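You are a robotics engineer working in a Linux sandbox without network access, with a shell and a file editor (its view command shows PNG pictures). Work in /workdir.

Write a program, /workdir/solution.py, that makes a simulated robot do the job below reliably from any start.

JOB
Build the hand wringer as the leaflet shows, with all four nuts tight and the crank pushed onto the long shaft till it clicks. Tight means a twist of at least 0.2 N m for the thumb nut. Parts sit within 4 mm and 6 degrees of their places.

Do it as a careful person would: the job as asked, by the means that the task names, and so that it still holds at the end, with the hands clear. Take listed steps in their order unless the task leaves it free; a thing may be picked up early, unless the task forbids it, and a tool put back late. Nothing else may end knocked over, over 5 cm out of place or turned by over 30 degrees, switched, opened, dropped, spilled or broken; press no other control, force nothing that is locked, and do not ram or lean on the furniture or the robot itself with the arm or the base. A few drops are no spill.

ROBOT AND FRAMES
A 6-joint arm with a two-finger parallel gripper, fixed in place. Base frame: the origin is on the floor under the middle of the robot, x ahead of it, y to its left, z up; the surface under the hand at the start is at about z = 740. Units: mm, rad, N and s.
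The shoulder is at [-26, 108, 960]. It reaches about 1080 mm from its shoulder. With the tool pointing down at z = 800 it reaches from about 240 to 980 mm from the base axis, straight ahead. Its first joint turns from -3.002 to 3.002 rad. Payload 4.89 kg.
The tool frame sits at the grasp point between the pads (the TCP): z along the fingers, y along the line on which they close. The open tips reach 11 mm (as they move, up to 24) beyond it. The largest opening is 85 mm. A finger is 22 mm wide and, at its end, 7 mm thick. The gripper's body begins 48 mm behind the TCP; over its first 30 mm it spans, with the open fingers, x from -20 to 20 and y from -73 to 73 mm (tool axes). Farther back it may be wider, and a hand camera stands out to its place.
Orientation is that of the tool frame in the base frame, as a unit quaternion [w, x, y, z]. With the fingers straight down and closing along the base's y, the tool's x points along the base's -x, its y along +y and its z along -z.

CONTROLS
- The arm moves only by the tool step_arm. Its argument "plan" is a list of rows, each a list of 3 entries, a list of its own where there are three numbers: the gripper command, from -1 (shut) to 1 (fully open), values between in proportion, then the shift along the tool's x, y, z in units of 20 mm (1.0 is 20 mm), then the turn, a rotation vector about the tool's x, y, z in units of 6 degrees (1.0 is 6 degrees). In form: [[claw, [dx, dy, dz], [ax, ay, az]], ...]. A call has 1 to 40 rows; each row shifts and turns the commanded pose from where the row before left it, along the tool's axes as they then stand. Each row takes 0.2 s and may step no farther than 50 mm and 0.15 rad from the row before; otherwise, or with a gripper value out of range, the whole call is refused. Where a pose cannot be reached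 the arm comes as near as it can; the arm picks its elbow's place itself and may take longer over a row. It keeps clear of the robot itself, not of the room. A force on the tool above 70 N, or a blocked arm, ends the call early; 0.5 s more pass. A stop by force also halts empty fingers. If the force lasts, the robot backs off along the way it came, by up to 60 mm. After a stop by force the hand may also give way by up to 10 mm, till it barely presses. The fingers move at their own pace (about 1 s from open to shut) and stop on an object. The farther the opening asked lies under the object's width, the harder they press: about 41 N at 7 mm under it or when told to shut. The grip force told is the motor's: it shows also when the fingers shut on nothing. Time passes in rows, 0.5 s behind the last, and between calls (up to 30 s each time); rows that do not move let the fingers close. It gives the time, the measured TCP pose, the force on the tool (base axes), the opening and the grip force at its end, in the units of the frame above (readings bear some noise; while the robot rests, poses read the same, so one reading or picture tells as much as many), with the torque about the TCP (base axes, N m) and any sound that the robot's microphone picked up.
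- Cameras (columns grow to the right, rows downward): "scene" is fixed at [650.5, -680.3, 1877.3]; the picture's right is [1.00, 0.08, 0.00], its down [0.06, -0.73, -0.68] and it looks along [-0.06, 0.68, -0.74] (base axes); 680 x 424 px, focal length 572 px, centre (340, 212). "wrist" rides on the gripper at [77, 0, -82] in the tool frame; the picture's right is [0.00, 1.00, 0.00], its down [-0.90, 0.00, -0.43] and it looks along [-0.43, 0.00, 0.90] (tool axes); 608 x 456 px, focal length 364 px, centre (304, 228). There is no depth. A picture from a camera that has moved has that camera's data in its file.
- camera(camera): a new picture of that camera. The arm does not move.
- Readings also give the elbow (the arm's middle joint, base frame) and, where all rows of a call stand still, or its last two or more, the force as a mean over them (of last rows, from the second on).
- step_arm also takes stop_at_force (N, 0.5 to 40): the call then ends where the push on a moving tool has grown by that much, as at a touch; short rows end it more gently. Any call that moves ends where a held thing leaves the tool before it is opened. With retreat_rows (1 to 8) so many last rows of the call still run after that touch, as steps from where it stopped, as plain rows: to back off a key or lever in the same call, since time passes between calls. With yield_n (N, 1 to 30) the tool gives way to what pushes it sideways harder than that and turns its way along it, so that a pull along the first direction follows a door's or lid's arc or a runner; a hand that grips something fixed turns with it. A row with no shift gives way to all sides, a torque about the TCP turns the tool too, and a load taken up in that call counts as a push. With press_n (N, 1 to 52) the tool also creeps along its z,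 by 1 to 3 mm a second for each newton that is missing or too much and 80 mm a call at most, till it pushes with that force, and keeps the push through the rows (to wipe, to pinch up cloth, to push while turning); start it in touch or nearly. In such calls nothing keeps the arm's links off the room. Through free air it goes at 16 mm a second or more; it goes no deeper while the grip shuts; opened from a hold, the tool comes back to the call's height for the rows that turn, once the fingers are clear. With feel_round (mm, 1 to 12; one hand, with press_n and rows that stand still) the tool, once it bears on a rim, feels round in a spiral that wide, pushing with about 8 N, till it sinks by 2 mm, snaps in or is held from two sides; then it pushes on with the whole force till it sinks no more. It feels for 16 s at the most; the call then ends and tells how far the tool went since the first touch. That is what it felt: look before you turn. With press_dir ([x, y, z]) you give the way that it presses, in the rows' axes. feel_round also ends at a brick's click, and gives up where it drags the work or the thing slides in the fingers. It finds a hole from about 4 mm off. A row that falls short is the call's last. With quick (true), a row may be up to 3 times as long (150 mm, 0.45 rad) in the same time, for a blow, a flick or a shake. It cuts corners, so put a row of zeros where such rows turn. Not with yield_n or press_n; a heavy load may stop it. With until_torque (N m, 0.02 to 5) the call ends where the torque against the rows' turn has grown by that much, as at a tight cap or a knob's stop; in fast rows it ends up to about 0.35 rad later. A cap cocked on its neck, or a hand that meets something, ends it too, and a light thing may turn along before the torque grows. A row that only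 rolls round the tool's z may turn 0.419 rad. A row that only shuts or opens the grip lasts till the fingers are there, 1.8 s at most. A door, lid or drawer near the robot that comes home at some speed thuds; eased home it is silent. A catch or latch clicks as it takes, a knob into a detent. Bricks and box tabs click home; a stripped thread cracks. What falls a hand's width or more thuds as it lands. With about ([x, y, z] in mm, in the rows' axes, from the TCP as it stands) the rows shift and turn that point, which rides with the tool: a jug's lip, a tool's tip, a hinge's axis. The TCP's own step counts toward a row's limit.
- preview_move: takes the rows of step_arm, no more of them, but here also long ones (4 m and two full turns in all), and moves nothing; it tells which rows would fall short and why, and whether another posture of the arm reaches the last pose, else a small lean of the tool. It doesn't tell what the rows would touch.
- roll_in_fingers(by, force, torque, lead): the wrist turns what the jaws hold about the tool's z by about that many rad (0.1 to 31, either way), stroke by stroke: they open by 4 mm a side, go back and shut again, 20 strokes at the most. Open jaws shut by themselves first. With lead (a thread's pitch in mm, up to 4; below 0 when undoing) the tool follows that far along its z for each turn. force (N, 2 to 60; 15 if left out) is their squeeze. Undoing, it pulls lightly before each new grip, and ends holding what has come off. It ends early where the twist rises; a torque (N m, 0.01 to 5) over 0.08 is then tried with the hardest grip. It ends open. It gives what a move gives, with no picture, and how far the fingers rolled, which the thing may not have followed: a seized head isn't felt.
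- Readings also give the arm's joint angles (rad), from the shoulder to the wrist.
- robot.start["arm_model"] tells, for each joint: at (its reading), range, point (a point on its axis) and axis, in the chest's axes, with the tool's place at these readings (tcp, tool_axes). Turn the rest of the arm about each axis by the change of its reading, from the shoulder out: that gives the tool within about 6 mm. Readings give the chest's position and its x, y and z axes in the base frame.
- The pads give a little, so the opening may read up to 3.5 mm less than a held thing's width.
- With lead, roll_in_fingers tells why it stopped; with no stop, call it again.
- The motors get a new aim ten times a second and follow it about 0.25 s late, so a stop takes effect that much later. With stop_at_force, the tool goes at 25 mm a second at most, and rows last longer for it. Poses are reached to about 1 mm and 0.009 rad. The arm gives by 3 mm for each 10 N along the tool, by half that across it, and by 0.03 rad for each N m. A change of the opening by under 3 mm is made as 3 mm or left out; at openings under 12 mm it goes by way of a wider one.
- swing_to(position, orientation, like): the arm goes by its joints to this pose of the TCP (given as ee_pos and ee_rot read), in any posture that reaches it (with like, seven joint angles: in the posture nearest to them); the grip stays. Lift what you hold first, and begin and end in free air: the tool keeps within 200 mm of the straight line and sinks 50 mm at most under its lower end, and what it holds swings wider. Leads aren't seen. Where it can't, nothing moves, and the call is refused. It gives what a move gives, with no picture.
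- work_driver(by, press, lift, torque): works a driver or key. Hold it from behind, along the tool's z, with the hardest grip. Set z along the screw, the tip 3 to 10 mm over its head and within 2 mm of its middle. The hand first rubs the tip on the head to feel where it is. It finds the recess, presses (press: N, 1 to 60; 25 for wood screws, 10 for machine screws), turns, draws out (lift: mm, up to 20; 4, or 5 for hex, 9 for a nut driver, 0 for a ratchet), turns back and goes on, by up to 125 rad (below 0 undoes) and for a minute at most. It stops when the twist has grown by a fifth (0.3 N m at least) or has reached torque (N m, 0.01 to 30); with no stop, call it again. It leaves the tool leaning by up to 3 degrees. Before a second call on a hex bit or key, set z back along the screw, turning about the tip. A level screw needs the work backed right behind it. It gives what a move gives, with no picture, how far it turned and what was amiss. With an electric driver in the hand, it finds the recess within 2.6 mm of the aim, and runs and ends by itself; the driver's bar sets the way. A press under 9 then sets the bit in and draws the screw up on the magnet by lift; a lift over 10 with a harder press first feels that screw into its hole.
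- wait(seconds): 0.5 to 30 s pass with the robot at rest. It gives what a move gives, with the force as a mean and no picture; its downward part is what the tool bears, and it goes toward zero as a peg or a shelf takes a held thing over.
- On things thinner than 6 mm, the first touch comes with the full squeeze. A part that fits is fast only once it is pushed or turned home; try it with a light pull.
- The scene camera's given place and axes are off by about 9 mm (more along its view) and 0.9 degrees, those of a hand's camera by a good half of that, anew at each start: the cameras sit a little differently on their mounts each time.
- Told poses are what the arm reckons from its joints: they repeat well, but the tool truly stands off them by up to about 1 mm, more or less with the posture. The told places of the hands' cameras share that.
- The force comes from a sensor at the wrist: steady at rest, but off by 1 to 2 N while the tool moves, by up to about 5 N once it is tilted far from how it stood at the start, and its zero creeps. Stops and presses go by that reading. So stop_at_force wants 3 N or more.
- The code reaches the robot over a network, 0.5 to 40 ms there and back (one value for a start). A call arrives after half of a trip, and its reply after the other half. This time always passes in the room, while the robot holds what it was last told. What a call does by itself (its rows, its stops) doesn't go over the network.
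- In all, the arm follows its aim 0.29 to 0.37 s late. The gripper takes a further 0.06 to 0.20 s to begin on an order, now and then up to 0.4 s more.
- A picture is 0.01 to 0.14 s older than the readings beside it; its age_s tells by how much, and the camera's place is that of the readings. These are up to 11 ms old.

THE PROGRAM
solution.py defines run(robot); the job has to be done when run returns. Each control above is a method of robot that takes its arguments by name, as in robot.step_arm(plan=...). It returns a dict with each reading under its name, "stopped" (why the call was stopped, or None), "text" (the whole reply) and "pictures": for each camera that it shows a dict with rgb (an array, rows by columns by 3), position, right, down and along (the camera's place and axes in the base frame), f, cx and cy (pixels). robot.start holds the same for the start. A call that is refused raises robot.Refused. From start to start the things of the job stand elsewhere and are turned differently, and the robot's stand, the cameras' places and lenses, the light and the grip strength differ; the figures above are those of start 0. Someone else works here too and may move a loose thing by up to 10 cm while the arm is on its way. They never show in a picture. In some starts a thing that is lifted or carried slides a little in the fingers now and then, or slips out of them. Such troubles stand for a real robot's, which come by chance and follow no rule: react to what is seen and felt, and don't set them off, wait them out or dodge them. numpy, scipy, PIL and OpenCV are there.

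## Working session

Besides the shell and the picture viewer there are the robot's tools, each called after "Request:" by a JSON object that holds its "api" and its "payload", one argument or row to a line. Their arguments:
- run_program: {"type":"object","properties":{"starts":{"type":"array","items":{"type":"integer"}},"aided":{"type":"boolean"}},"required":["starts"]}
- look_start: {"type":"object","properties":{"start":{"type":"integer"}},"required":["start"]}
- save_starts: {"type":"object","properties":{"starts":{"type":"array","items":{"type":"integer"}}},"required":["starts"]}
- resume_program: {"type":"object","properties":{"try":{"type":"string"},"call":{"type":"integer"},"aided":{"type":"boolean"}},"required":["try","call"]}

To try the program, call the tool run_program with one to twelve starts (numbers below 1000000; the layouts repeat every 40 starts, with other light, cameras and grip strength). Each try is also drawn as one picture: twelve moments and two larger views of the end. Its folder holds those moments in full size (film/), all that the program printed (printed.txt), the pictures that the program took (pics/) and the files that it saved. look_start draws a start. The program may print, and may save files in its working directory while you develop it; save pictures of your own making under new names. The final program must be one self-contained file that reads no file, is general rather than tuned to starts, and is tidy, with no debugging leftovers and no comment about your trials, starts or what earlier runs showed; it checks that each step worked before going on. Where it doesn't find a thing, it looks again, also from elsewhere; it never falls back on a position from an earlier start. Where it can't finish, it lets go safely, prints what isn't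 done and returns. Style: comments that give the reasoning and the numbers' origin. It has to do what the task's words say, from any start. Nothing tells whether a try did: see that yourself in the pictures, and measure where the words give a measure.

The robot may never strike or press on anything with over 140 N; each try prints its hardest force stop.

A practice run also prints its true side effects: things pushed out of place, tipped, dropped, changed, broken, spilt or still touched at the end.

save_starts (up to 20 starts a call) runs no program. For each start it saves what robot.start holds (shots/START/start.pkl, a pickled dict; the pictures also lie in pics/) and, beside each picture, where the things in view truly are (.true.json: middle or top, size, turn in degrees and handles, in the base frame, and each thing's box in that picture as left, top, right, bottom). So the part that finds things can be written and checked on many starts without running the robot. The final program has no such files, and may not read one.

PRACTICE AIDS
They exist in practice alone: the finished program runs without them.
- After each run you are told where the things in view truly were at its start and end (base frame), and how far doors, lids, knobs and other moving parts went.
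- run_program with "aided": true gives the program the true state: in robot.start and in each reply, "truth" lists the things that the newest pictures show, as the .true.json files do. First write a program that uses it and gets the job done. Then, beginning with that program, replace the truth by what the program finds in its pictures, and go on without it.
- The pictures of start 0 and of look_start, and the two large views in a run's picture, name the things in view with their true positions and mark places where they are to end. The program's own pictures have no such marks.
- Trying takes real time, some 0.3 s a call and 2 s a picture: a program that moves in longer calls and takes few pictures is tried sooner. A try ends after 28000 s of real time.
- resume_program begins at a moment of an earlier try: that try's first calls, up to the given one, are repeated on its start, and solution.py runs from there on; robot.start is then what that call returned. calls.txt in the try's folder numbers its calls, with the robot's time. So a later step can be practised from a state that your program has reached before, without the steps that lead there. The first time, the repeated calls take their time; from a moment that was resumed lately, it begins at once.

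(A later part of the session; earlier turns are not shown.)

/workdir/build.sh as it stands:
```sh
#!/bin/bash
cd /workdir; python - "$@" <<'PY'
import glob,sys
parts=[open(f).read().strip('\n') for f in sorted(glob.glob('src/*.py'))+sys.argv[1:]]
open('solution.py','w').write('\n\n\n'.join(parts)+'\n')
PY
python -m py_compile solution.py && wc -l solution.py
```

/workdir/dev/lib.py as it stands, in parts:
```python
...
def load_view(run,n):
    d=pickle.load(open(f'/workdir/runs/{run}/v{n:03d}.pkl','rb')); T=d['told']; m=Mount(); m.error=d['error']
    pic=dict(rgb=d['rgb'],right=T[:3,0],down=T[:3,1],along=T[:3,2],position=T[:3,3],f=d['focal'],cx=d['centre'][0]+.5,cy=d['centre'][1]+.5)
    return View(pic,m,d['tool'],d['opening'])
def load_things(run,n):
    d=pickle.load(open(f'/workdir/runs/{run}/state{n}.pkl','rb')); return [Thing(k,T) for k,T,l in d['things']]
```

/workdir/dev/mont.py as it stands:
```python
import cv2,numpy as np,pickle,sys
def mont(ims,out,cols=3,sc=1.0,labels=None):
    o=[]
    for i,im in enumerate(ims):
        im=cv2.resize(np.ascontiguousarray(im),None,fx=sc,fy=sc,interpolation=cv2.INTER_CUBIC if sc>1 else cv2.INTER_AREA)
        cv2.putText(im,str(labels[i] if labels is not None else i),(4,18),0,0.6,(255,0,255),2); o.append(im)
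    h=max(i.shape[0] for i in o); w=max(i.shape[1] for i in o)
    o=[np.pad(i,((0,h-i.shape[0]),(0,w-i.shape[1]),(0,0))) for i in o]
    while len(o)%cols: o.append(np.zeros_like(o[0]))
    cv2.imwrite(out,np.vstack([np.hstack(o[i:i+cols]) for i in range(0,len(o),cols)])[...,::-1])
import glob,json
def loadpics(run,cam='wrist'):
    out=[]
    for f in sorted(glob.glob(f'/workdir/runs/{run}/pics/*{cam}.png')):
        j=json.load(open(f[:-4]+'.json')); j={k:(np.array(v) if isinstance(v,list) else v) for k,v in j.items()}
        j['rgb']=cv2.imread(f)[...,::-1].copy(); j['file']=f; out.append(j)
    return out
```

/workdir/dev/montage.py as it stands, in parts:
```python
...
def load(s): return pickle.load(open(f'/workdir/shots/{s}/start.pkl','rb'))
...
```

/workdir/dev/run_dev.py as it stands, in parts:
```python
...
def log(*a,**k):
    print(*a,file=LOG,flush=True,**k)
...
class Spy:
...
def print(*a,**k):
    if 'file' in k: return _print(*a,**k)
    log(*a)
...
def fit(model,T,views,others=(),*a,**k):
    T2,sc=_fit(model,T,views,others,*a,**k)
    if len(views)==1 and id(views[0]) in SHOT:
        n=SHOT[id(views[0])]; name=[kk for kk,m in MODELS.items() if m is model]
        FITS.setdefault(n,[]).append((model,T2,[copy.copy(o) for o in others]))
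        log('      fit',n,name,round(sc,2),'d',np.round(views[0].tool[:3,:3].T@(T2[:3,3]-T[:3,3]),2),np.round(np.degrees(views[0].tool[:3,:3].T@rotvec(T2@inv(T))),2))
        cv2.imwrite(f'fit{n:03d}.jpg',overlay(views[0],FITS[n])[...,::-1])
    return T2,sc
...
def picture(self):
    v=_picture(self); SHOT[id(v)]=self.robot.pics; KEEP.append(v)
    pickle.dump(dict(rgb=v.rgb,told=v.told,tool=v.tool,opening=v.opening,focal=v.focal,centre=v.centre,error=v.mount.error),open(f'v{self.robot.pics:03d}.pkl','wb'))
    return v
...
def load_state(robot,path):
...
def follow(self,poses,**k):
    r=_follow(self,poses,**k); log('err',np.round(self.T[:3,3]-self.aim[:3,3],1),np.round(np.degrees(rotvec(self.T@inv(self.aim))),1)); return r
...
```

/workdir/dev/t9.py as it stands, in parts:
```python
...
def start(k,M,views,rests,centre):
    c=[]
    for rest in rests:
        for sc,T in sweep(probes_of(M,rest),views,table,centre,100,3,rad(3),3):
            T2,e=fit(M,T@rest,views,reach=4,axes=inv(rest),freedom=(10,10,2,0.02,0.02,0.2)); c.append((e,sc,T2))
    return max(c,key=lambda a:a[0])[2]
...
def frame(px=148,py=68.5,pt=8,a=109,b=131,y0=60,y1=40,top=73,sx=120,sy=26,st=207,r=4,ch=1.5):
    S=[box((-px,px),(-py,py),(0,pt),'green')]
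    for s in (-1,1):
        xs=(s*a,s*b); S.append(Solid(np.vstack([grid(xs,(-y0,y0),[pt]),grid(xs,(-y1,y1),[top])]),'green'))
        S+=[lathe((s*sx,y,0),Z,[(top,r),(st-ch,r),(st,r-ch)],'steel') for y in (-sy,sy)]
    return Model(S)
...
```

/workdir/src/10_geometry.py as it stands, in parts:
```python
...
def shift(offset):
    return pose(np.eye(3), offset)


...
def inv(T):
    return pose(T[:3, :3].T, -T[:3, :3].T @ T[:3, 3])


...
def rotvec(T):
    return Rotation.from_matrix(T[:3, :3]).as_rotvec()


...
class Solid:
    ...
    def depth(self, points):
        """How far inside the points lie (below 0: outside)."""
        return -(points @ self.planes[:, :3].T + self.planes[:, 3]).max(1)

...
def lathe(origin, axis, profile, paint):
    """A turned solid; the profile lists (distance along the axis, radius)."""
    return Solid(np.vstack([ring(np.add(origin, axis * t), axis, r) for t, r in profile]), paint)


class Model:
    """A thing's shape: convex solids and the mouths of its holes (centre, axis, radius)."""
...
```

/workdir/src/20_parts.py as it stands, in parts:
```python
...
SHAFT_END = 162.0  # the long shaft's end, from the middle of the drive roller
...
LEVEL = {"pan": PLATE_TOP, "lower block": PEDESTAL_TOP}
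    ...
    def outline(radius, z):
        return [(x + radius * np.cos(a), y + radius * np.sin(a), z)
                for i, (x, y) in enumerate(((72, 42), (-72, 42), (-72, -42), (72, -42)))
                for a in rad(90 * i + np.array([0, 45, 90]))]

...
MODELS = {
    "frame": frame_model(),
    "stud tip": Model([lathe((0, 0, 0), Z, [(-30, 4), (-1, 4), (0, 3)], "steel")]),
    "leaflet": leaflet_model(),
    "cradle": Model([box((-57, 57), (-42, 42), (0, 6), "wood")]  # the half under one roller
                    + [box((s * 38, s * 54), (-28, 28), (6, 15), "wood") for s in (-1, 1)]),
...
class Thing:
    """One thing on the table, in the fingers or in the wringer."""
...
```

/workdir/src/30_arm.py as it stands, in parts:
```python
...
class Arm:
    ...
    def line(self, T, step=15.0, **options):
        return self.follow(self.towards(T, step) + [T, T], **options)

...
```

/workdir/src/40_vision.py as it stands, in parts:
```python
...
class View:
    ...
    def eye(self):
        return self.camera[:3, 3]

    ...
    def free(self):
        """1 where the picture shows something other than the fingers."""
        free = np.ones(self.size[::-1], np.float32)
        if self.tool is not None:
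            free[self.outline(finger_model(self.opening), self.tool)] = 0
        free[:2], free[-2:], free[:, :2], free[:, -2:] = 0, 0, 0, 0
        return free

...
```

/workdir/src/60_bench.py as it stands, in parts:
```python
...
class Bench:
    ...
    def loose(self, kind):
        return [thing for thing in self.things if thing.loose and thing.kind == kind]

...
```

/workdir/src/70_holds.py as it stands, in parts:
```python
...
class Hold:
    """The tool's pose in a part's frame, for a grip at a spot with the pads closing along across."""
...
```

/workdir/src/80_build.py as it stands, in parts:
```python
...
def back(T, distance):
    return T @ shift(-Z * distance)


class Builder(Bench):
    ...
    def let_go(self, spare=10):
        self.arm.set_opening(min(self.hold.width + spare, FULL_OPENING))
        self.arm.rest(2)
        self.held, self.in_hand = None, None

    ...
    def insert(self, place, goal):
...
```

View /workdir/view/a.png

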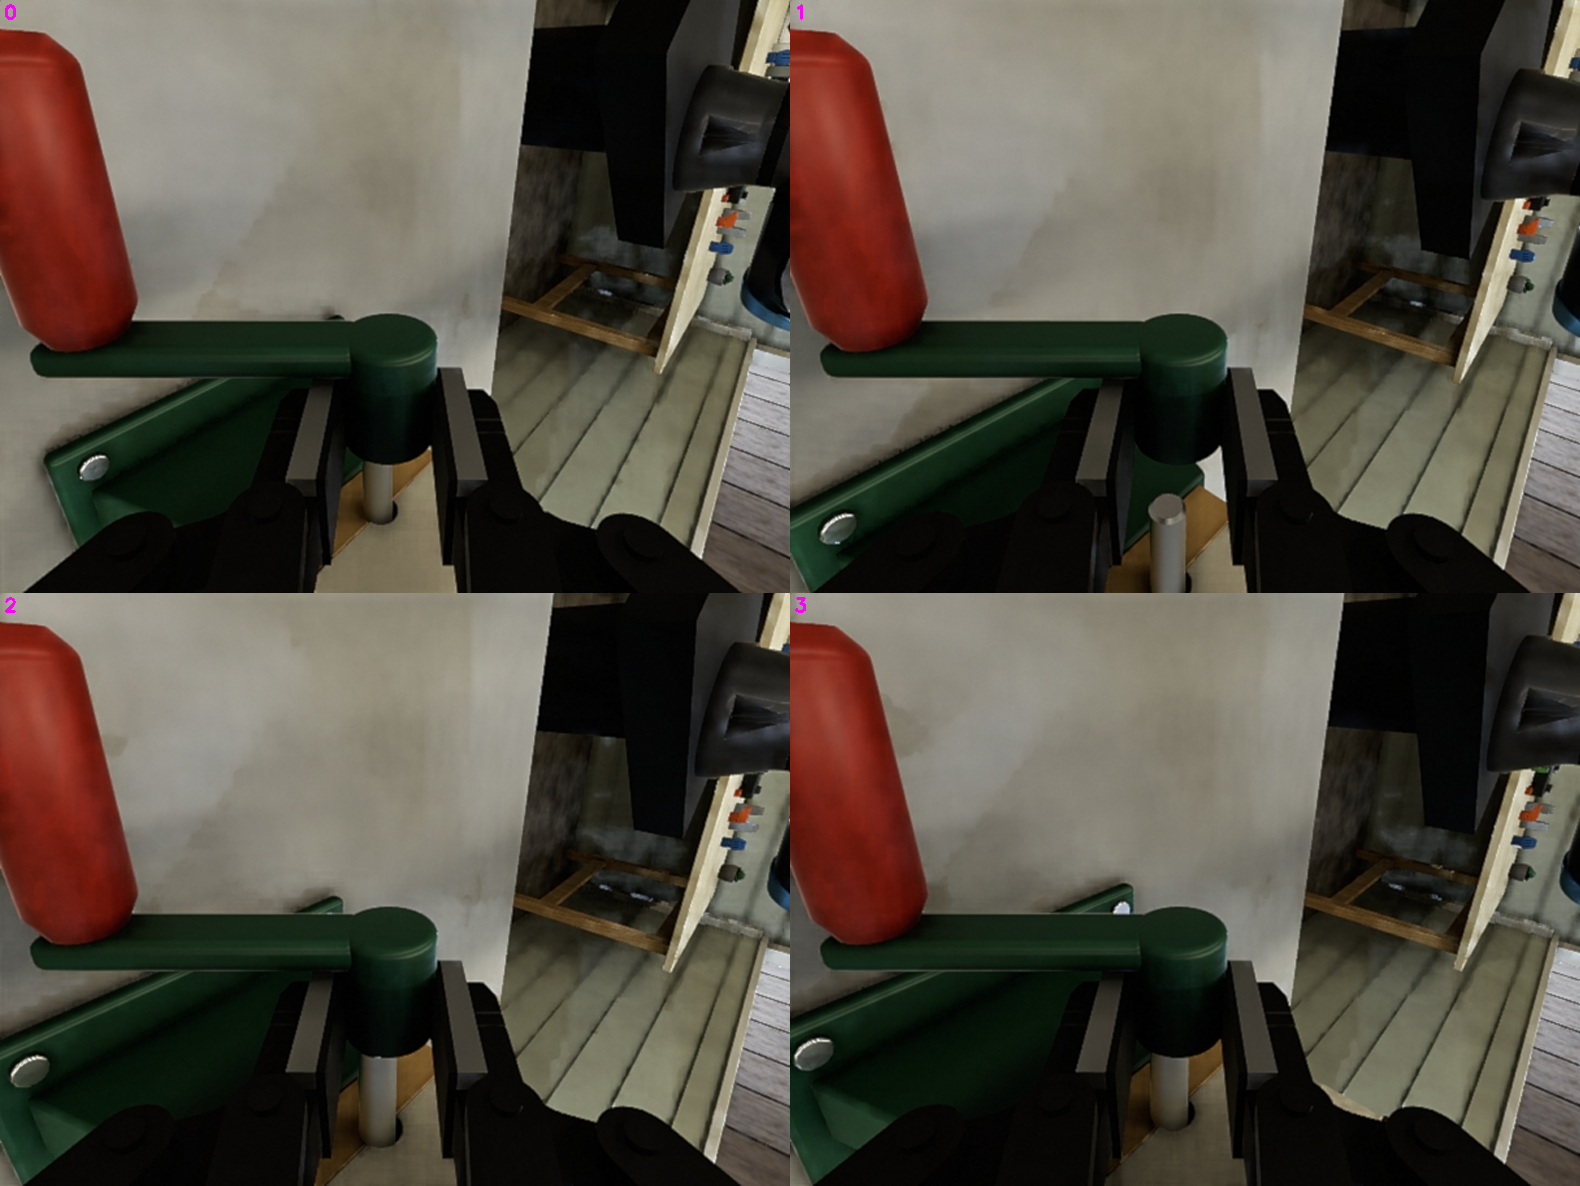

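```bash
cd /workdir && python -c "
import sys; sys.path.insert(0,'dev')
from mont import *
P=loadpics('020_start4')
a=P[2]['rgb'][330:456,240:360]
b=P[3]['rgb'][310:436,240:360]
g=lambda x:np.uint8(255*(x/255.)**0.6)
mont([g(a),g(b)],'view/a.png',2,6)
"
```

```text
(no output)
```

View /workdir/view/a.png

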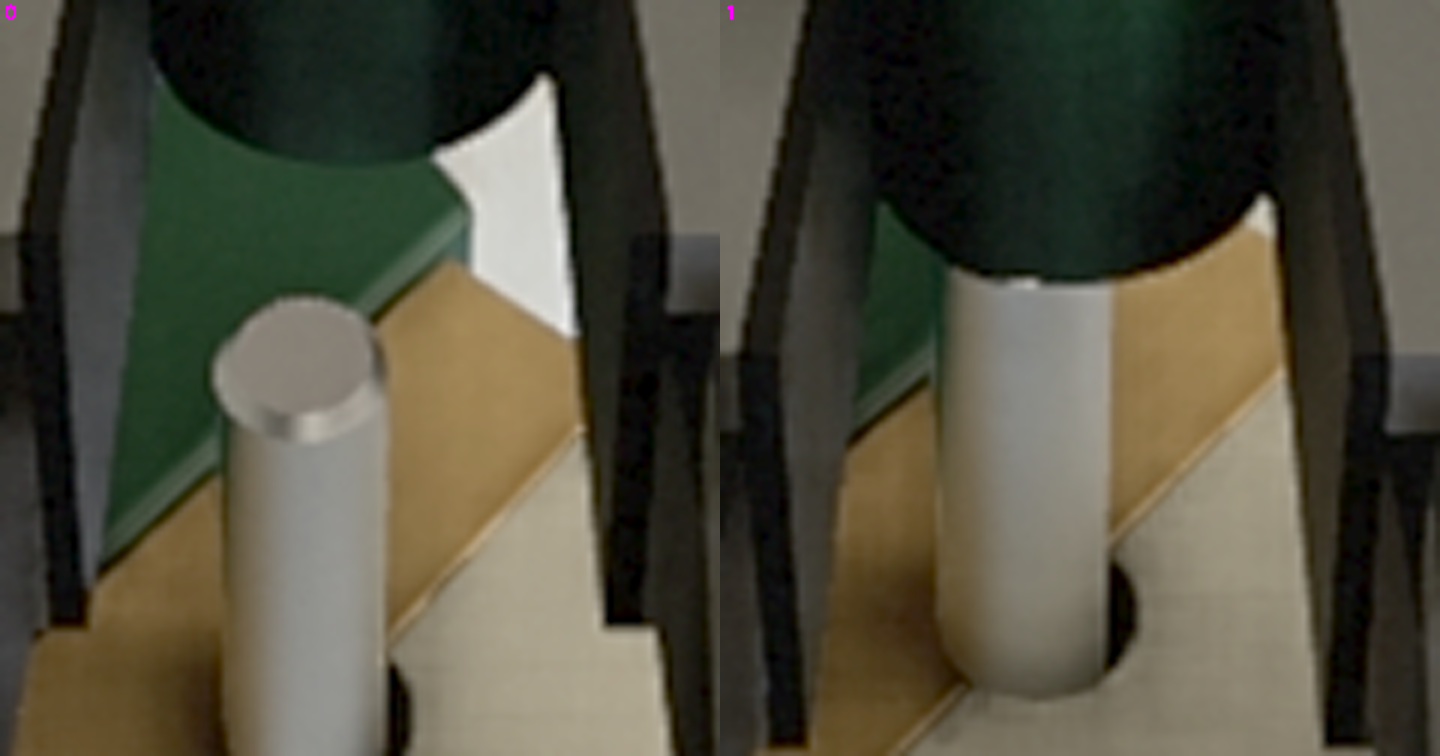

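```bash
cd /workdir && cat > dev/t15.py <<'E'
from lib import *
th=load_things('020_start4',18); F=[t for t in th if t.kind=='frame'][0].T
tool,in_hand=pickle.load(open('/workdir/runs/020_start4/tool.pkl','rb'))
vs=[load_view('020_start4',n) for n in (2,3,4)]
crank=Thing('crank',np.eye(4))
for r in (4.4,4.6,4.8,5.0,5.2):
  m=Model([lathe((0,0,0),X,[(-30,r),(-1,r),(0,r-1)],'steel')])
  T0=F@shift((SHAFT_END,0,LEVEL['drive roller']))
  # hiding crank differs per view
  T=T0
  class H:
      pass
  def fit2(T):
      for v in vs:
          v.free
          hid=v.outline(MODELS['crank'],v.tool@in_hand); v.free[cv2.dilate(np.uint8(hid),np.ones((3,3)))>0]=0
      return fit(m,T,vs,[],2.5,(4,4,4,0,0,0))
  T,s=fit2(T0)
  print(r,(inv(T0)@T)[:3,3],s,'tool axes',tool[:3,:3].T@(T[:3,3]-T0[:3,3]))
  for v in vs[1:2]:
      T1,s=fit(m,T0,[v],[],2.5,(4,2,2,0,0,0)); print('    single',(inv(T0)@T1)[:3,3],s,tool[:3,:3].T@(T1[:3,3]-T0[:3,3]))
E
cd dev && python t15.py; cat ../runs/020_start4/printed.txt | tail -40 | cut -c1-250
```

```text
4.4 [9.58 7.54 4.08] 0.7804131741024263 tool axes [ 9.65 -1.71 -8.33]
    single [ 1.71  1.5  -0.97] 0.6982114151357391 [ 1.71 -1.71 -0.52]
4.6 [8.17 6.73 3.18] 0.7923295483590208 tool axes [ 8.23 -1.87 -7.14]
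    single [ 0.94  1.45 -1.1 ] 0.6971614130705495 [ 0.95 -1.77 -0.39]
4.8 [4.85 4.54 1.21] 0.79241314155088 tool axes [ 4.88 -1.98 -4.22]
    single [ 2.56  3.   -0.21] 0.7592535011077194 [ 2.58 -2.08 -2.14]
5.0 [ 1.71  2.5  -0.64] 0.7842895414819786 tool axes [ 1.72 -2.09 -1.49]
    single [ 1.05  2.06 -1.1 ] 0.770750692387341 [ 1.06 -2.17 -0.87]
5.2 [-1.47  0.4  -2.54] 0.7807527842061295 tool axes [-1.48 -2.21  1.31]
    single [-0.84  0.83 -2.22] 0.7698584602414663 [-0.84 -2.23  0.78]
```

```bash
cd /workdir && cat > dev/exp7.py <<'E'
def run(robot):
    robot=Spy(robot); b,places=load_state(robot,'/workdir/runs/020_start4/state18.pkl'); arm=b.arm
    thing=b.loose('crank')[0]; F=b.frame.T; ax=F[:3,0]
    tool,b.in_hand=pickle.load(open('/workdir/runs/020_start4/tool.pkl','rb')); b.held=thing
    s=1; b.hold=Hold(X*8,s*Z,21.6,0,-10.8,down=-s*Y,spare=12)
    tool=tool@shift((0,-2.1,0))
    at=lambda d: shift(ax*d)@tool; depth=lambda: round((arm.T[:3,3]-tool[:3,3])@ax,1)
    arm.line(at(5)); b.picture()
    arm.line(at(-30),step=1,stop_at_force=6); log('DEPTH',depth(),F[:3,:3].T@arm.force); b.picture()
    for radius in (1.8,2.4,3.5):
        d=depth()
        if d<-6: break
        P=at(d-2); poses=[shift(F[:3,:3]@(radius*(0.4+0.6*t)*np.array([0,np.cos(6*np.pi*t),np.sin(6*np.pi*t)])))@P for t in np.linspace(0,1,24)]
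        arm.follow(poses+[P,P]); log('WIGGLED',depth(),F[:3,:3].T@arm.force)
        arm.line(at(-30),step=1,stop_at_force=7); log('DEPTH',depth(),F[:3,:3].T@arm.force)
    b.picture(); d=depth()
    if d<-6:
        for k in range(1,16):
            arm.line(at(d-1.0*k)); log('DEPTH',depth(),np.round(F[:3,:3].T@arm.force,1))
            if arm.force@ax>48: break
        b.picture(); arm.line(at(depth()))
        b.let_go(); robot.wait(seconds=3); arm.line(back(arm.aim,80)); b.picture(); robot.wait(seconds=5); b.picture()
E
./build.sh dev/run_dev.py dev/exp7.py
```

```text
1761 solution.py
```

Request:
{"api": "resume_program", "payload": {
  "try": "020_start4",
  "call": 704
}}

```text
start 4: the program ran to its end; ended at 1849 s after 29 calls; force stops 0; side effects: none; picture: runs/021_start4/film.png
truly, at the start (base frame, mm): lower bearing block middle [581.0, -76.0, 749.0], turned 47.0 degrees; middle bearing block middle [632.0, -22.0, 762.0], turned -44.0 degrees; upper bearing block middle [482.0, -163.0, 754.0], turned -38.0 degrees; rubber buffer middle [673.0, -619.0, 750.0], turned -59.0 degrees; lower bearing block middle [619.0, -165.0, 749.0], turned 45.0 degrees; middle bearing block middle [553.0, -186.0, 762.0], turned -88.0 degrees; upper bearing block middle [323.0, -337.0, 754.0], turned -34.0 degrees; rubber buffer middle [497.0, -316.0, 750.0], turned 146.0 degrees; drive roller middle [882.0, -61.0, 768.0], turned -135.0 degrees; pressure roller middle [950.0, -13.0, 768.0], turned -135.0 degrees; top bar middle [809.0, -112.0, 746.0], turned -45.0 degrees; drip pan middle [495.0, -658.0, 753.0], turned -94.0 degrees; thumb nut middle [628.0, -497.0, 748.0], turned 5.0 degrees; thumb nut middle [497.0, -428.0, 748.0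], turned 15.0 degrees; thumb nut middle [398.0, -279.0, 748.0], turned 180.0 degrees; thumb nut middle [251.0, -651.0, 748.0], turned 162.0 degrees
truly, at the end (base frame, mm): lower bearing block middle [747.0, -223.0, 824.0], turned 45.0 degrees; middle bearing block middle [576.0, -392.0, 855.0], turned -134.0 degrees; upper bearing block middle [576.0, -392.0, 892.0], turned 46.0 degrees; rubber buffer middle [575.0, -392.0, 905.0], turned -58.0 degrees; lower bearing block middle [577.0, -393.0, 824.0], turned 45.0 degrees; middle bearing block middle [747.0, -222.0, 855.0], turned -135.0 degrees; upper bearing block middle [746.0, -222.0, 891.0], turned 45.0 degrees; rubber buffer middle [745.0, -221.0, 905.0], turned 156.0 degrees; drive roller middle [654.0, -316.0, 832.0], turned -45.0 degrees; pressure roller middle [663.0, -306.0, 876.0], turned -45.0 degrees; top bar middle [661.0, -307.0, 921.0], turned 45.0 degrees; drip pan middle [661.0, -307.0, 761.0], turned 45.0 degrees; thumb nut middle [558.0, -374.0, 935.0], turned 115.0 degrees; thumb nut middle [728.0, -204.0, 934.0], turned 155.0 degrees; thumb nut middle [595.0, -411.0, 935.0], turned -48.0 degrees; thumb nut middle [764.0, -241.0, 934.0], turned 43.0 degrees
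```

```bash
cd /workdir && cut -c1-230 runs/021_start4/log.txt; python -c "
import sys; sys.path.insert(0,'dev')
from mont import *
P=loadpics('021_start4')
mont([p['rgb'] for p in P[-6:]],'view/a.png',3,0.9)
"
```

```text
#705 t1809 step 3  [ 550.  -440.9  843.5] F [-0.8  0.4 -0.3] M [-0.09 -0.11  0.02] w 21.9 37.1  err [ 0.3 -0.4 -0.1] [-0.1 -0.2  0.1]
#706 camera 1
#707 t1815 step 38 {'stop_at_force': 6} [ 568.  -422.7  843.5] F [-1.2 -0.9  0. ] M [ 0.07 -0.01 -0.05] w 21.9 37.4 heard: snap | stopped in row 29: F err [ 0.3 -0.3 -0.1] [-0.  -0.1 -0.1]
DEPTH -20.5 [ 1.48 -0.21  0.  ]
#708 camera 2
#709 camera 3
#710 t1817 step 3  [ 567.8 -422.6  843.5] F [-2.9 -2.9 -0.3] M [ 0.01 -0.06 -0.05] w 21.9 37.9  err [-0.5 -0.7 -0.1] [-0.  -0.1 -0.1]
DEPTH -20.4 [ 4.1 -0.  -0.3]
#711 t1818 step 3  [ 567.7 -422.4  843.5] F [-3.3 -5.5 -0.4] M [ 0.06 -0.03 -0.07] w 21.9 37.3  err [-1.3 -1.2 -0.1] [-0.  -0.1 -0.1]
DEPTH -20.5 [ 6.2  1.5 -0.4]
#712 t1819 step 3  [ 567.7 -422.4  843.5] F [-6.1 -5.8 -0.4] M [ 0.05 -0.03 -0.08] w 21.9 37.0  err [-2.  -2.  -0.1] [-0.  -0.1 -0.1]
DEPTH -20.5 [ 8.4 -0.3 -0.4]
#713 t1820 step 3  [ 567.8 -422.3  843.5] F [-8.7 -8.5 -0.6] M [ 0.09 -0.06 -0.11] w 21.9 37.5  err [-2.7 -2.6 -0.1] [-0.  -0.1 -0.1]
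DEPTH -20.6 [12.2 -0.2 -0.6]
#714 t1822 step 3  [ 567.8 -422.3  843.5] F [-11.4 -11.2  -0.6] M [ 0.13 -0.07 -0.12] w 21.9 37.4  err [-3.4 -3.4 -0.1] [-0.  -0.1 -0.1]
DEPTH -20.6 [16.  -0.2 -0.6]
#715 t1823 step 3  [ 567.9 -422.3  843.5] F [-14.6 -11.   -0.2] M [ 0.07 -0.14 -0.07] w 21.9 37.7  err [-4.  -4.1 -0.1] [-0.1 -0.2 -0.1]
DEPTH -20.7 [18.1 -2.6 -0.2]
#716 t1824 step 3  [ 568.  -422.3  843.5] F [-16.7 -13.6  -0.4] M [ 0.1  -0.15 -0.08] w 21.9 37.1  err [-4.6 -4.8 -0.1] [-0.1 -0.2 -0.1]
DEPTH -20.8 [21.4 -2.2 -0.4]
#717 t1826 step 3  [ 568.  -422.2  843.5] F [-16.9 -16.4  -0.7] M [ 0.16 -0.12 -0.1 ] w 21.9 37.6  err [-5.3 -5.4 -0.1] [-0.1 -0.2 -0.1]
DEPTH -20.9 [23.6 -0.4 -0.7]
#718 t1827 step 3  [ 568.1 -422.2  843.5] F [-19.5 -18.8  -0.6] M [ 0.2  -0.12 -0.09] w 21.9 37.9  err [-5.9 -6.1 -0.1] [-0.1 -0.1  0.1]
DEPTH -20.9 [27.1 -0.5 -0.6]
#719 t1828 step 3  [ 568.2 -422.2  843.5] F [-22.5 -19.   -0.3] M [ 0.14 -0.17 -0.04] w 21.9 37.6  err [-6.5 -6.8 -0.1] [-0.1 -0.2 -0. ]
DEPTH -21.0 [29.3 -2.6 -0.3]
#720 t1829 step 3  [ 568.2 -422.2  843.5] F [-22.4 -21.8  -0.7] M [ 0.2  -0.14 -0.06] w 21.9 37.4  err [-7.2 -7.5 -0.1] [-0.1 -0.2  0. ]
DEPTH -21.0 [31.2 -0.4 -0.7]
#721 t1831 step 3  [ 568.3 -421.9  843.4] F [-24.9 -24.4  -0.7] M [ 0.21 -0.18 -0.03] w 21.9 37.6  err [-7.9 -7.9 -0.2] [-0.1 -0.1  0.2]
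DEPTH -21.3 [34.9 -0.4 -0.7]
#722 t1832 step 3  [ 568.5 -421.8  843.4] F [-27.4 -26.7  -0.8] M [ 0.25 -0.22 -0.06] w 21.9 37.5  err [-8.4 -8.6 -0.2] [-0.1 -0.2  0.1]
DEPTH -21.5 [38.3 -0.6 -0.8]
#723 t1833 step 3  [ 568.6 -421.7  843.4] F [-27.6 -27.   -0.8] M [ 0.29 -0.2  -0.06] w 21.9 37.5  err [-9.  -9.2 -0.2] [-0.1 -0.2  0.1]
DEPTH -21.6 [38.6 -0.5 -0.8]
#724 t1834 step 3  [ 568.8 -421.4  843.3] F [-30.2 -29.4  -0.8] M [ 0.37 -0.29 -0.13] w 21.9 37.7  err [-9.5 -9.6 -0.3] [ 0.1 -0.3  0.1]
DEPTH -22.0 [42.1 -0.7 -0.8]
#725 camera 4
#726 t1836 step 3  [ 568.7 -421.4  843.4] F [-4.4 -6.2 -0.2] M [ 0.21 -0.08 -0.05] w 21.9 37.2  err [-0.1 -0.  -0.2] [ 0.1 -0.2 -0. ]
#727 t1837 step 1  [ 568.6 -421.5  843.3] F [-0.8 -0.3 -0.1] M [ 0.02 -0.04 -0.03] w 32.0 0.0  err [-0.1 -0.1 -0.3] [ 0.1 -0.2 -0. ]
#728 t1838 step 2  [ 568.6 -421.5  843.4] F [-0.7 -0.2 -0.1] M [ 0.04 -0.04 -0.05] w 32.0 0.1  err [-0.1 -0.  -0.1] [ 0.1 -0.1 -0. ]
#729 t1842 wait 0 {'seconds': 3} [ 568.6 -421.5  843.4] F [-0.7 -0.2 -0.1] M [ 0.02 -0.05 -0.04] w 32.0 0.1 
#730 t1843 step 8  [ 594.2 -444.1  873.2] F [-0.9 -0.2  0.7] M [ 0.01 -0.11 -0.08] w 32.0 0.0 out of reach, approached as far as the arm can: row 4 (row 4: joint 3 at its end (1 is at the shoulder); short by 8.0 mm and 0.0 rad) er
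#731 camera 5
#732 t1849 wait 0 {'seconds': 5} [ 593.9 -443.8  872.8] F [-0.8  0.2  0.6] M [-0.03 -0.11 -0.03] w 32.0 0.2 
#733 camera 6
```

View /workdir/view/a.png

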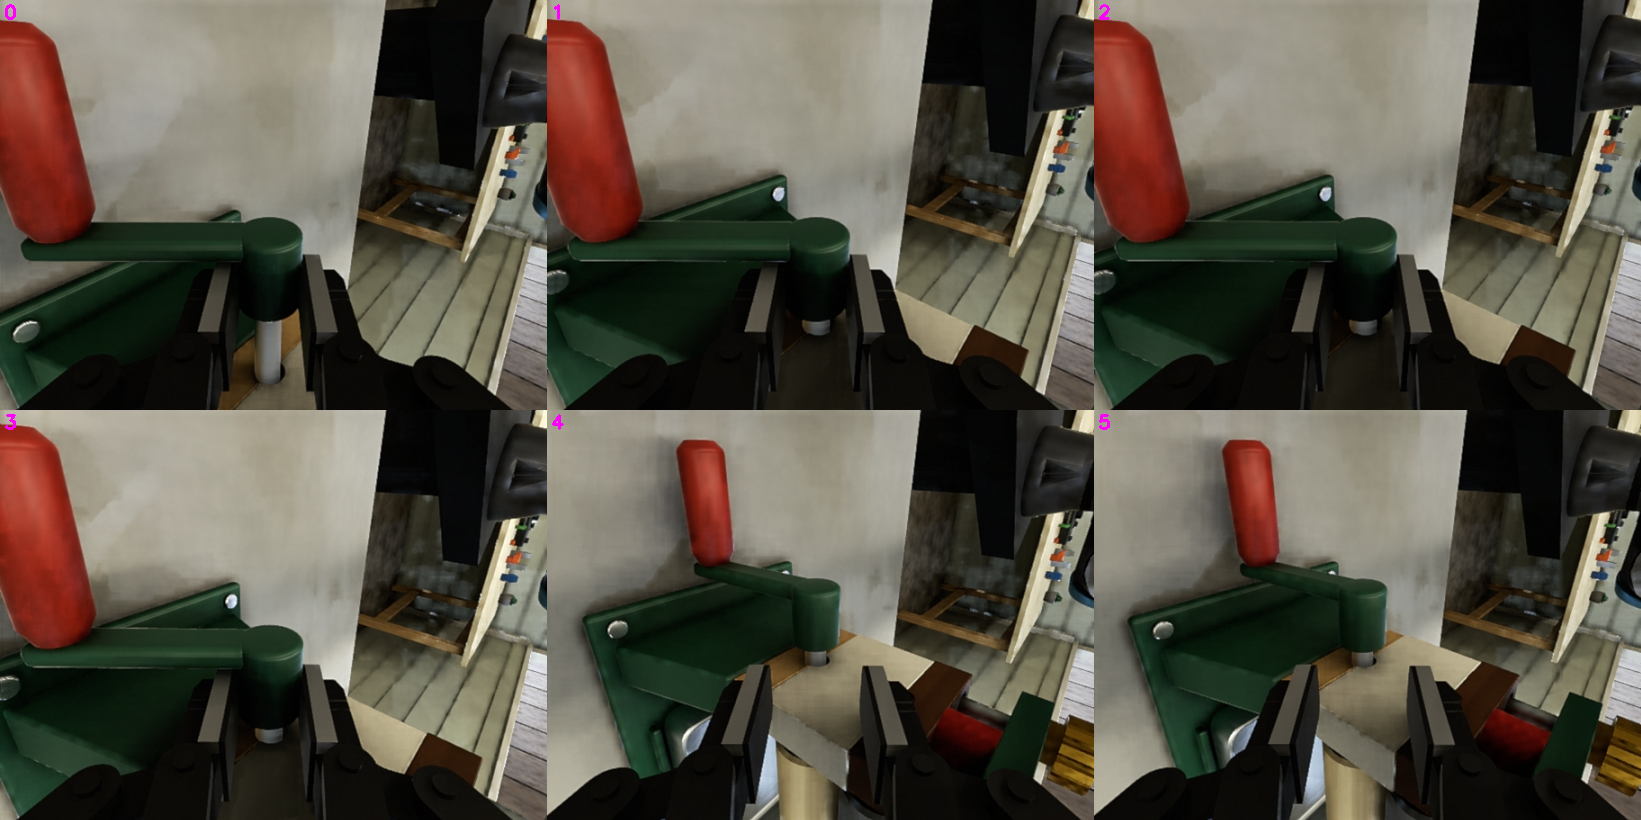

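View /workdir/runs/021_start4/film.png

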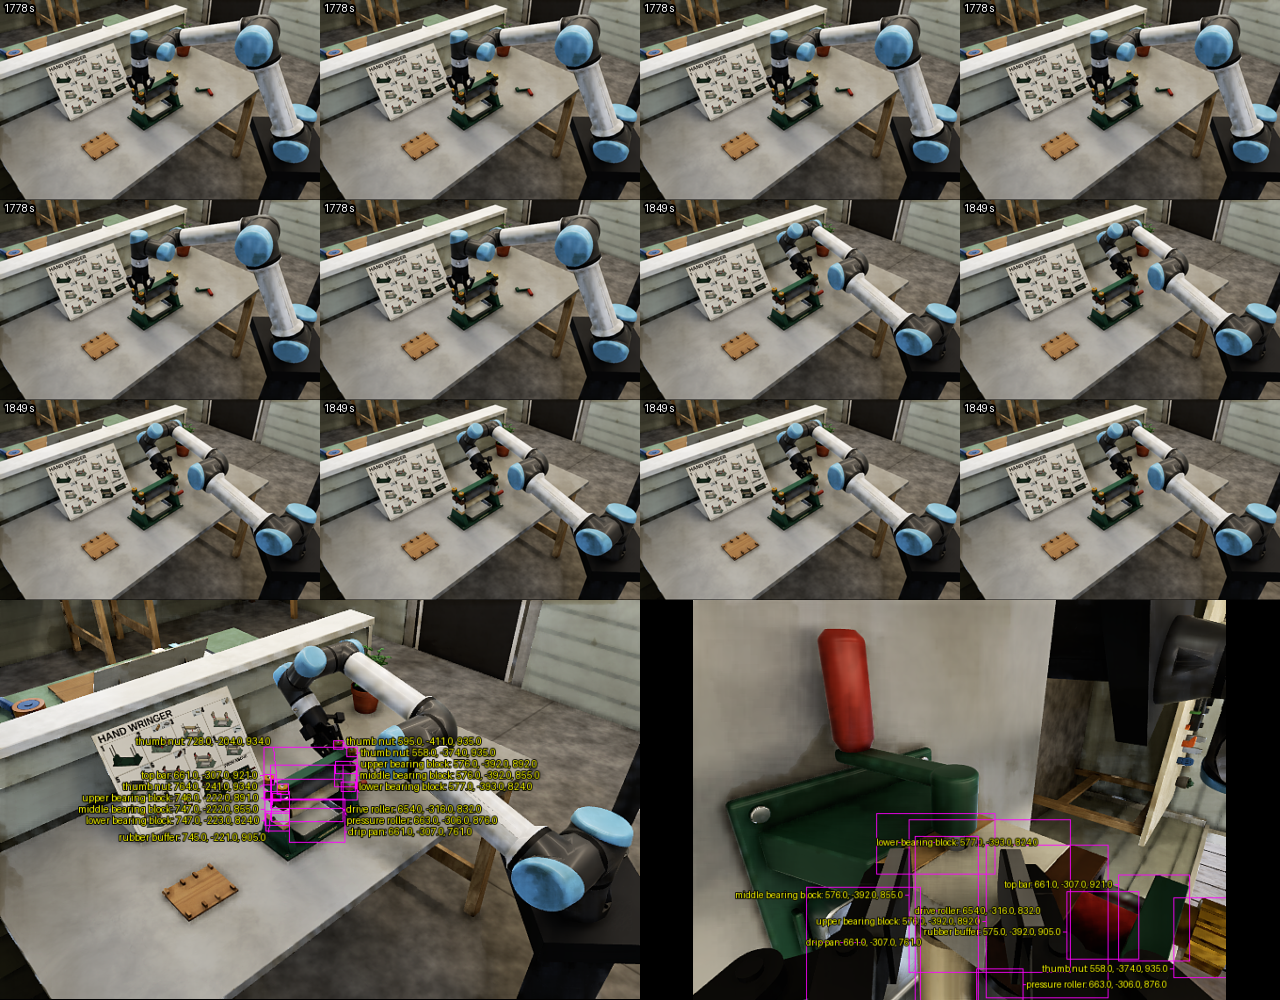

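```bash
cd /workdir && grep -h -E "CURVE|span|touch at" runs/018_start4/log.txt | cut -c1-330 | tail -32; grep -E "until_torque" runs/018_start4/log.txt | tail -6 | cut -c1-330; cat > dev/t16.py <<'E'
from lib import *
th=load_things('020_start4',18); F=[t for t in th if t.kind=='frame'][0].T
v=load_view('021_start4',6); T0=F@shift((SHAFT_END-20.5,0,LEVEL['drive roller']-1))
T,s=fit(MODELS['crank'],T0,[v],[],4,(3,3,3,0.3,0.02,0.02)); print((inv(T0)@T)[:3,3],np.degrees(rotvec(inv(T0)@T)),s)
E
cd dev; python t16.py
```

```text
span 285 lean 0
CURVE front right nut 0.79:-0.02/-0.01(Fz-3) 1.58:0.03/-0.02(Fz-1) 2.38:0.02/0.00(Fz-1) 3.17:0.01/0.02(Fz-1) 3.96:0.02/-0.02(Fz0) 4.75:-0.02/0.02(Fz-1) 5.00:0.05/0.04(Fz-0)
touch at 7.8767389664404845 0.0
span 285 lean 0
CURVE back right nut 0.79:-0.03/-0.03(Fz-0) 1.58:-0.02/-0.02(Fz-1) 2.38:0.05/0.04(Fz-0) 3.17:0.04/0.02(Fz-0) 3.96:0.03/0.02(Fz-0) 4.75:-0.01/0.00(Fz-0) 5.00:0.01/-0.02(Fz-0)
touch at 7.394202359272299 0.0
span 285 lean 0
CURVE front left nut 0.79:0.01/0.00(Fz-3) 1.58:0.01/-0.01(Fz0) 2.38:0.02/0.01(Fz0) 3.17:0.02/0.02(Fz0) 3.96:0.01/0.00(Fz-0) 4.75:0.03/0.04(Fz-0) 5.00:0.05/0.03(Fz0)
span 285 lean 0
CURVE back left nut 5.08:0.04/0.02(Fz-1) 5.17:0.03/0.02(Fz-0) 5.25:0.06/0.04(Fz0) 5.33:0.06/0.03(Fz0) 5.42:0.03/0.02(Fz-0) 5.50:0.02/-0.01(Fz0)
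span 285 lean 0
CURVE front right nut 5.08:0.00/-0.01(Fz0) 5.17:0.04/0.01(Fz0) 5.25:0.04/0.04(Fz1) 5.33:0.05/0.04(Fz0) 5.42:0.03/0.04(Fz0) 5.50:0.03/0.03(Fz0)
span 285 lean 0
CURVE back right nut 5.08:0.03/0.03(Fz0) 5.17:0.01/-0.01(Fz0) 5.25:0.03/-0.02(Fz0) 5.33:-0.01/0.00(Fz0) 5.42:0.00/0.01(Fz-0) 5.50:0.05/0.04(Fz0)
span 285 lean 0
CURVE front left nut 5.08:0.03/0.02(Fz3) 5.17:0.04/0.02(Fz2) 5.25:0.02/0.01(Fz1) 5.33:0.02/0.01(Fz2) 5.42:0.01/0.01(Fz0) 5.50:0.02/0.00(Fz0)
span 285 lean 0
CURVE back left nut 5.58:0.02/-0.04(Fz-0) 5.67:0.02/0.00(Fz0) 5.75:0.01/-0.01(Fz0) 5.83:-0.03/-0.07(Fz0) 5.92:0.00/0.01(Fz-0) 6.00:-0.01/0.00(Fz-0)
span 285 lean 0
CURVE front right nut 5.58:0.02/0.01(Fz2) 5.67:0.28/0.13(Fz2) 5.75:-0.11/-0.01!(Fz1)
span 285 lean 0
CURVE back right nut 5.58:0.21/0.09(Fz1) 5.67:-0.16/-0.06!(Fz1)
span 285 lean 0
CURVE front left nut 5.58:0.02/0.01(Fz1) 5.67:0.02/0.02(Fz0) 5.75:0.01/0.00(Fz0) 5.83:-0.03/-0.03(Fz0) 5.92:0.03/0.01(Fz0) 6.00:0.04/0.02(Fz-0)
span 285 lean 0
CURVE back left nut 6.08:0.05/0.01(Fz0) 6.17:0.09/0.04(Fz1) 6.25:0.09/0.01(Fz0) 6.33:0.12/0.07(Fz-0) 6.42:0.25/0.09(Fz0) 6.50:0.32/0.12(Fz0)
span 285 lean 0
CURVE front left nut 6.08:0.03/0.02(Fz0) 6.17:0.04/0.03(Fz0) 6.25:0.03/0.03(Fz0) 6.33:0.00/0.00(Fz0) 6.42:0.03/0.00(Fz0) 6.50:0.06/0.03(Fz0)
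span 285 lean 0
CURVE back left nut 6.58:-0.07/0.12!(Fz0)
span 285 lean 0
CURVE front left nut 6.58:0.16/0.04(Fz0) 6.67:-0.20/-0.04!(Fz1)
#665 t1724 step 11 {'until_torque': 0.45} [ 728.7 -203.5  955.8] F [ 5.1  0.5 -0.1] M [-0.02 -0.47  0.  ] w 24.0 42.4  err [1.  0.3 0.8] [ 0.  -0.1 -0.1]
#667 t1728 step 11 {'until_torque': 0.45} [ 729.  -203.9  955.5] F [ 5.5  0.3 -0.1] M [ 0.   -0.42  0.03] w 24.0 43.3  err [ 1.3 -0.1  0.6] [-0.  -0.1 -0.3]
#669 t1732 step 11 {'until_torque': 0.45} [ 728.6 -204.2  955.5] F [5.4 0.2 0.1] M [ 0.08 -0.44  0.06] w 24.0 42.6  err [ 1.  -0.4  0.6] [-0.1 -0.2 -0.1]
#677 t1755 step 11 {'until_torque': 0.45} [ 764.7 -239.5  955.4] F [-1.   0.1 -0.2] M [ 0.03 -0.22 -0.07] w 24.5 42.7 stopped in row 11: the torque grew by the amount asked; the commanded pose is now the measured one err [0.2 0.8 0.4] [ 0.2 -0.1 -0. ]
#685 t1769 step 11 {'until_torque': 0.45} [ 727.9 -203.3  955. ] F [-1.9  0.4  0.8] M [-0.03 -0.19  0.16] w 24.0 42.4  err [0.3 0.4 0.1] [ 0.  -0.2  0.1]
#687 t1775 step 11 {'until_torque': 0.45} [ 728.  -203.1  954.9] F [-0.7 -0.4  0.4] M [ 0.02 -0.16 -0.2 ] w 24.0 42.7 stopped in row 11: the torque grew by the amount asked; the commanded pose is now the measured one err [ 0.3  0.6 -0. ] [ 0.1 -0.2 -0. ]
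[-0.5   1.07 -1.23] [ 7.24 -0.38  0.03] 0.7581651087418352
```

```bash
cd /workdir && python -c "
import sys; sys.path.insert(0,'dev')
from mont import *
import pickle
ims=[pickle.load(open(f'shots/{s}/start.pkl','rb'))['pictures']['scene']['rgb'] for s in (1,4,9,13,21,29,30,33,37)]
mont(ims,'view/a.png',3,0.85,labels=(1,4,9,13,21,29,30,33,37))
"
```

```text
(no output)
```

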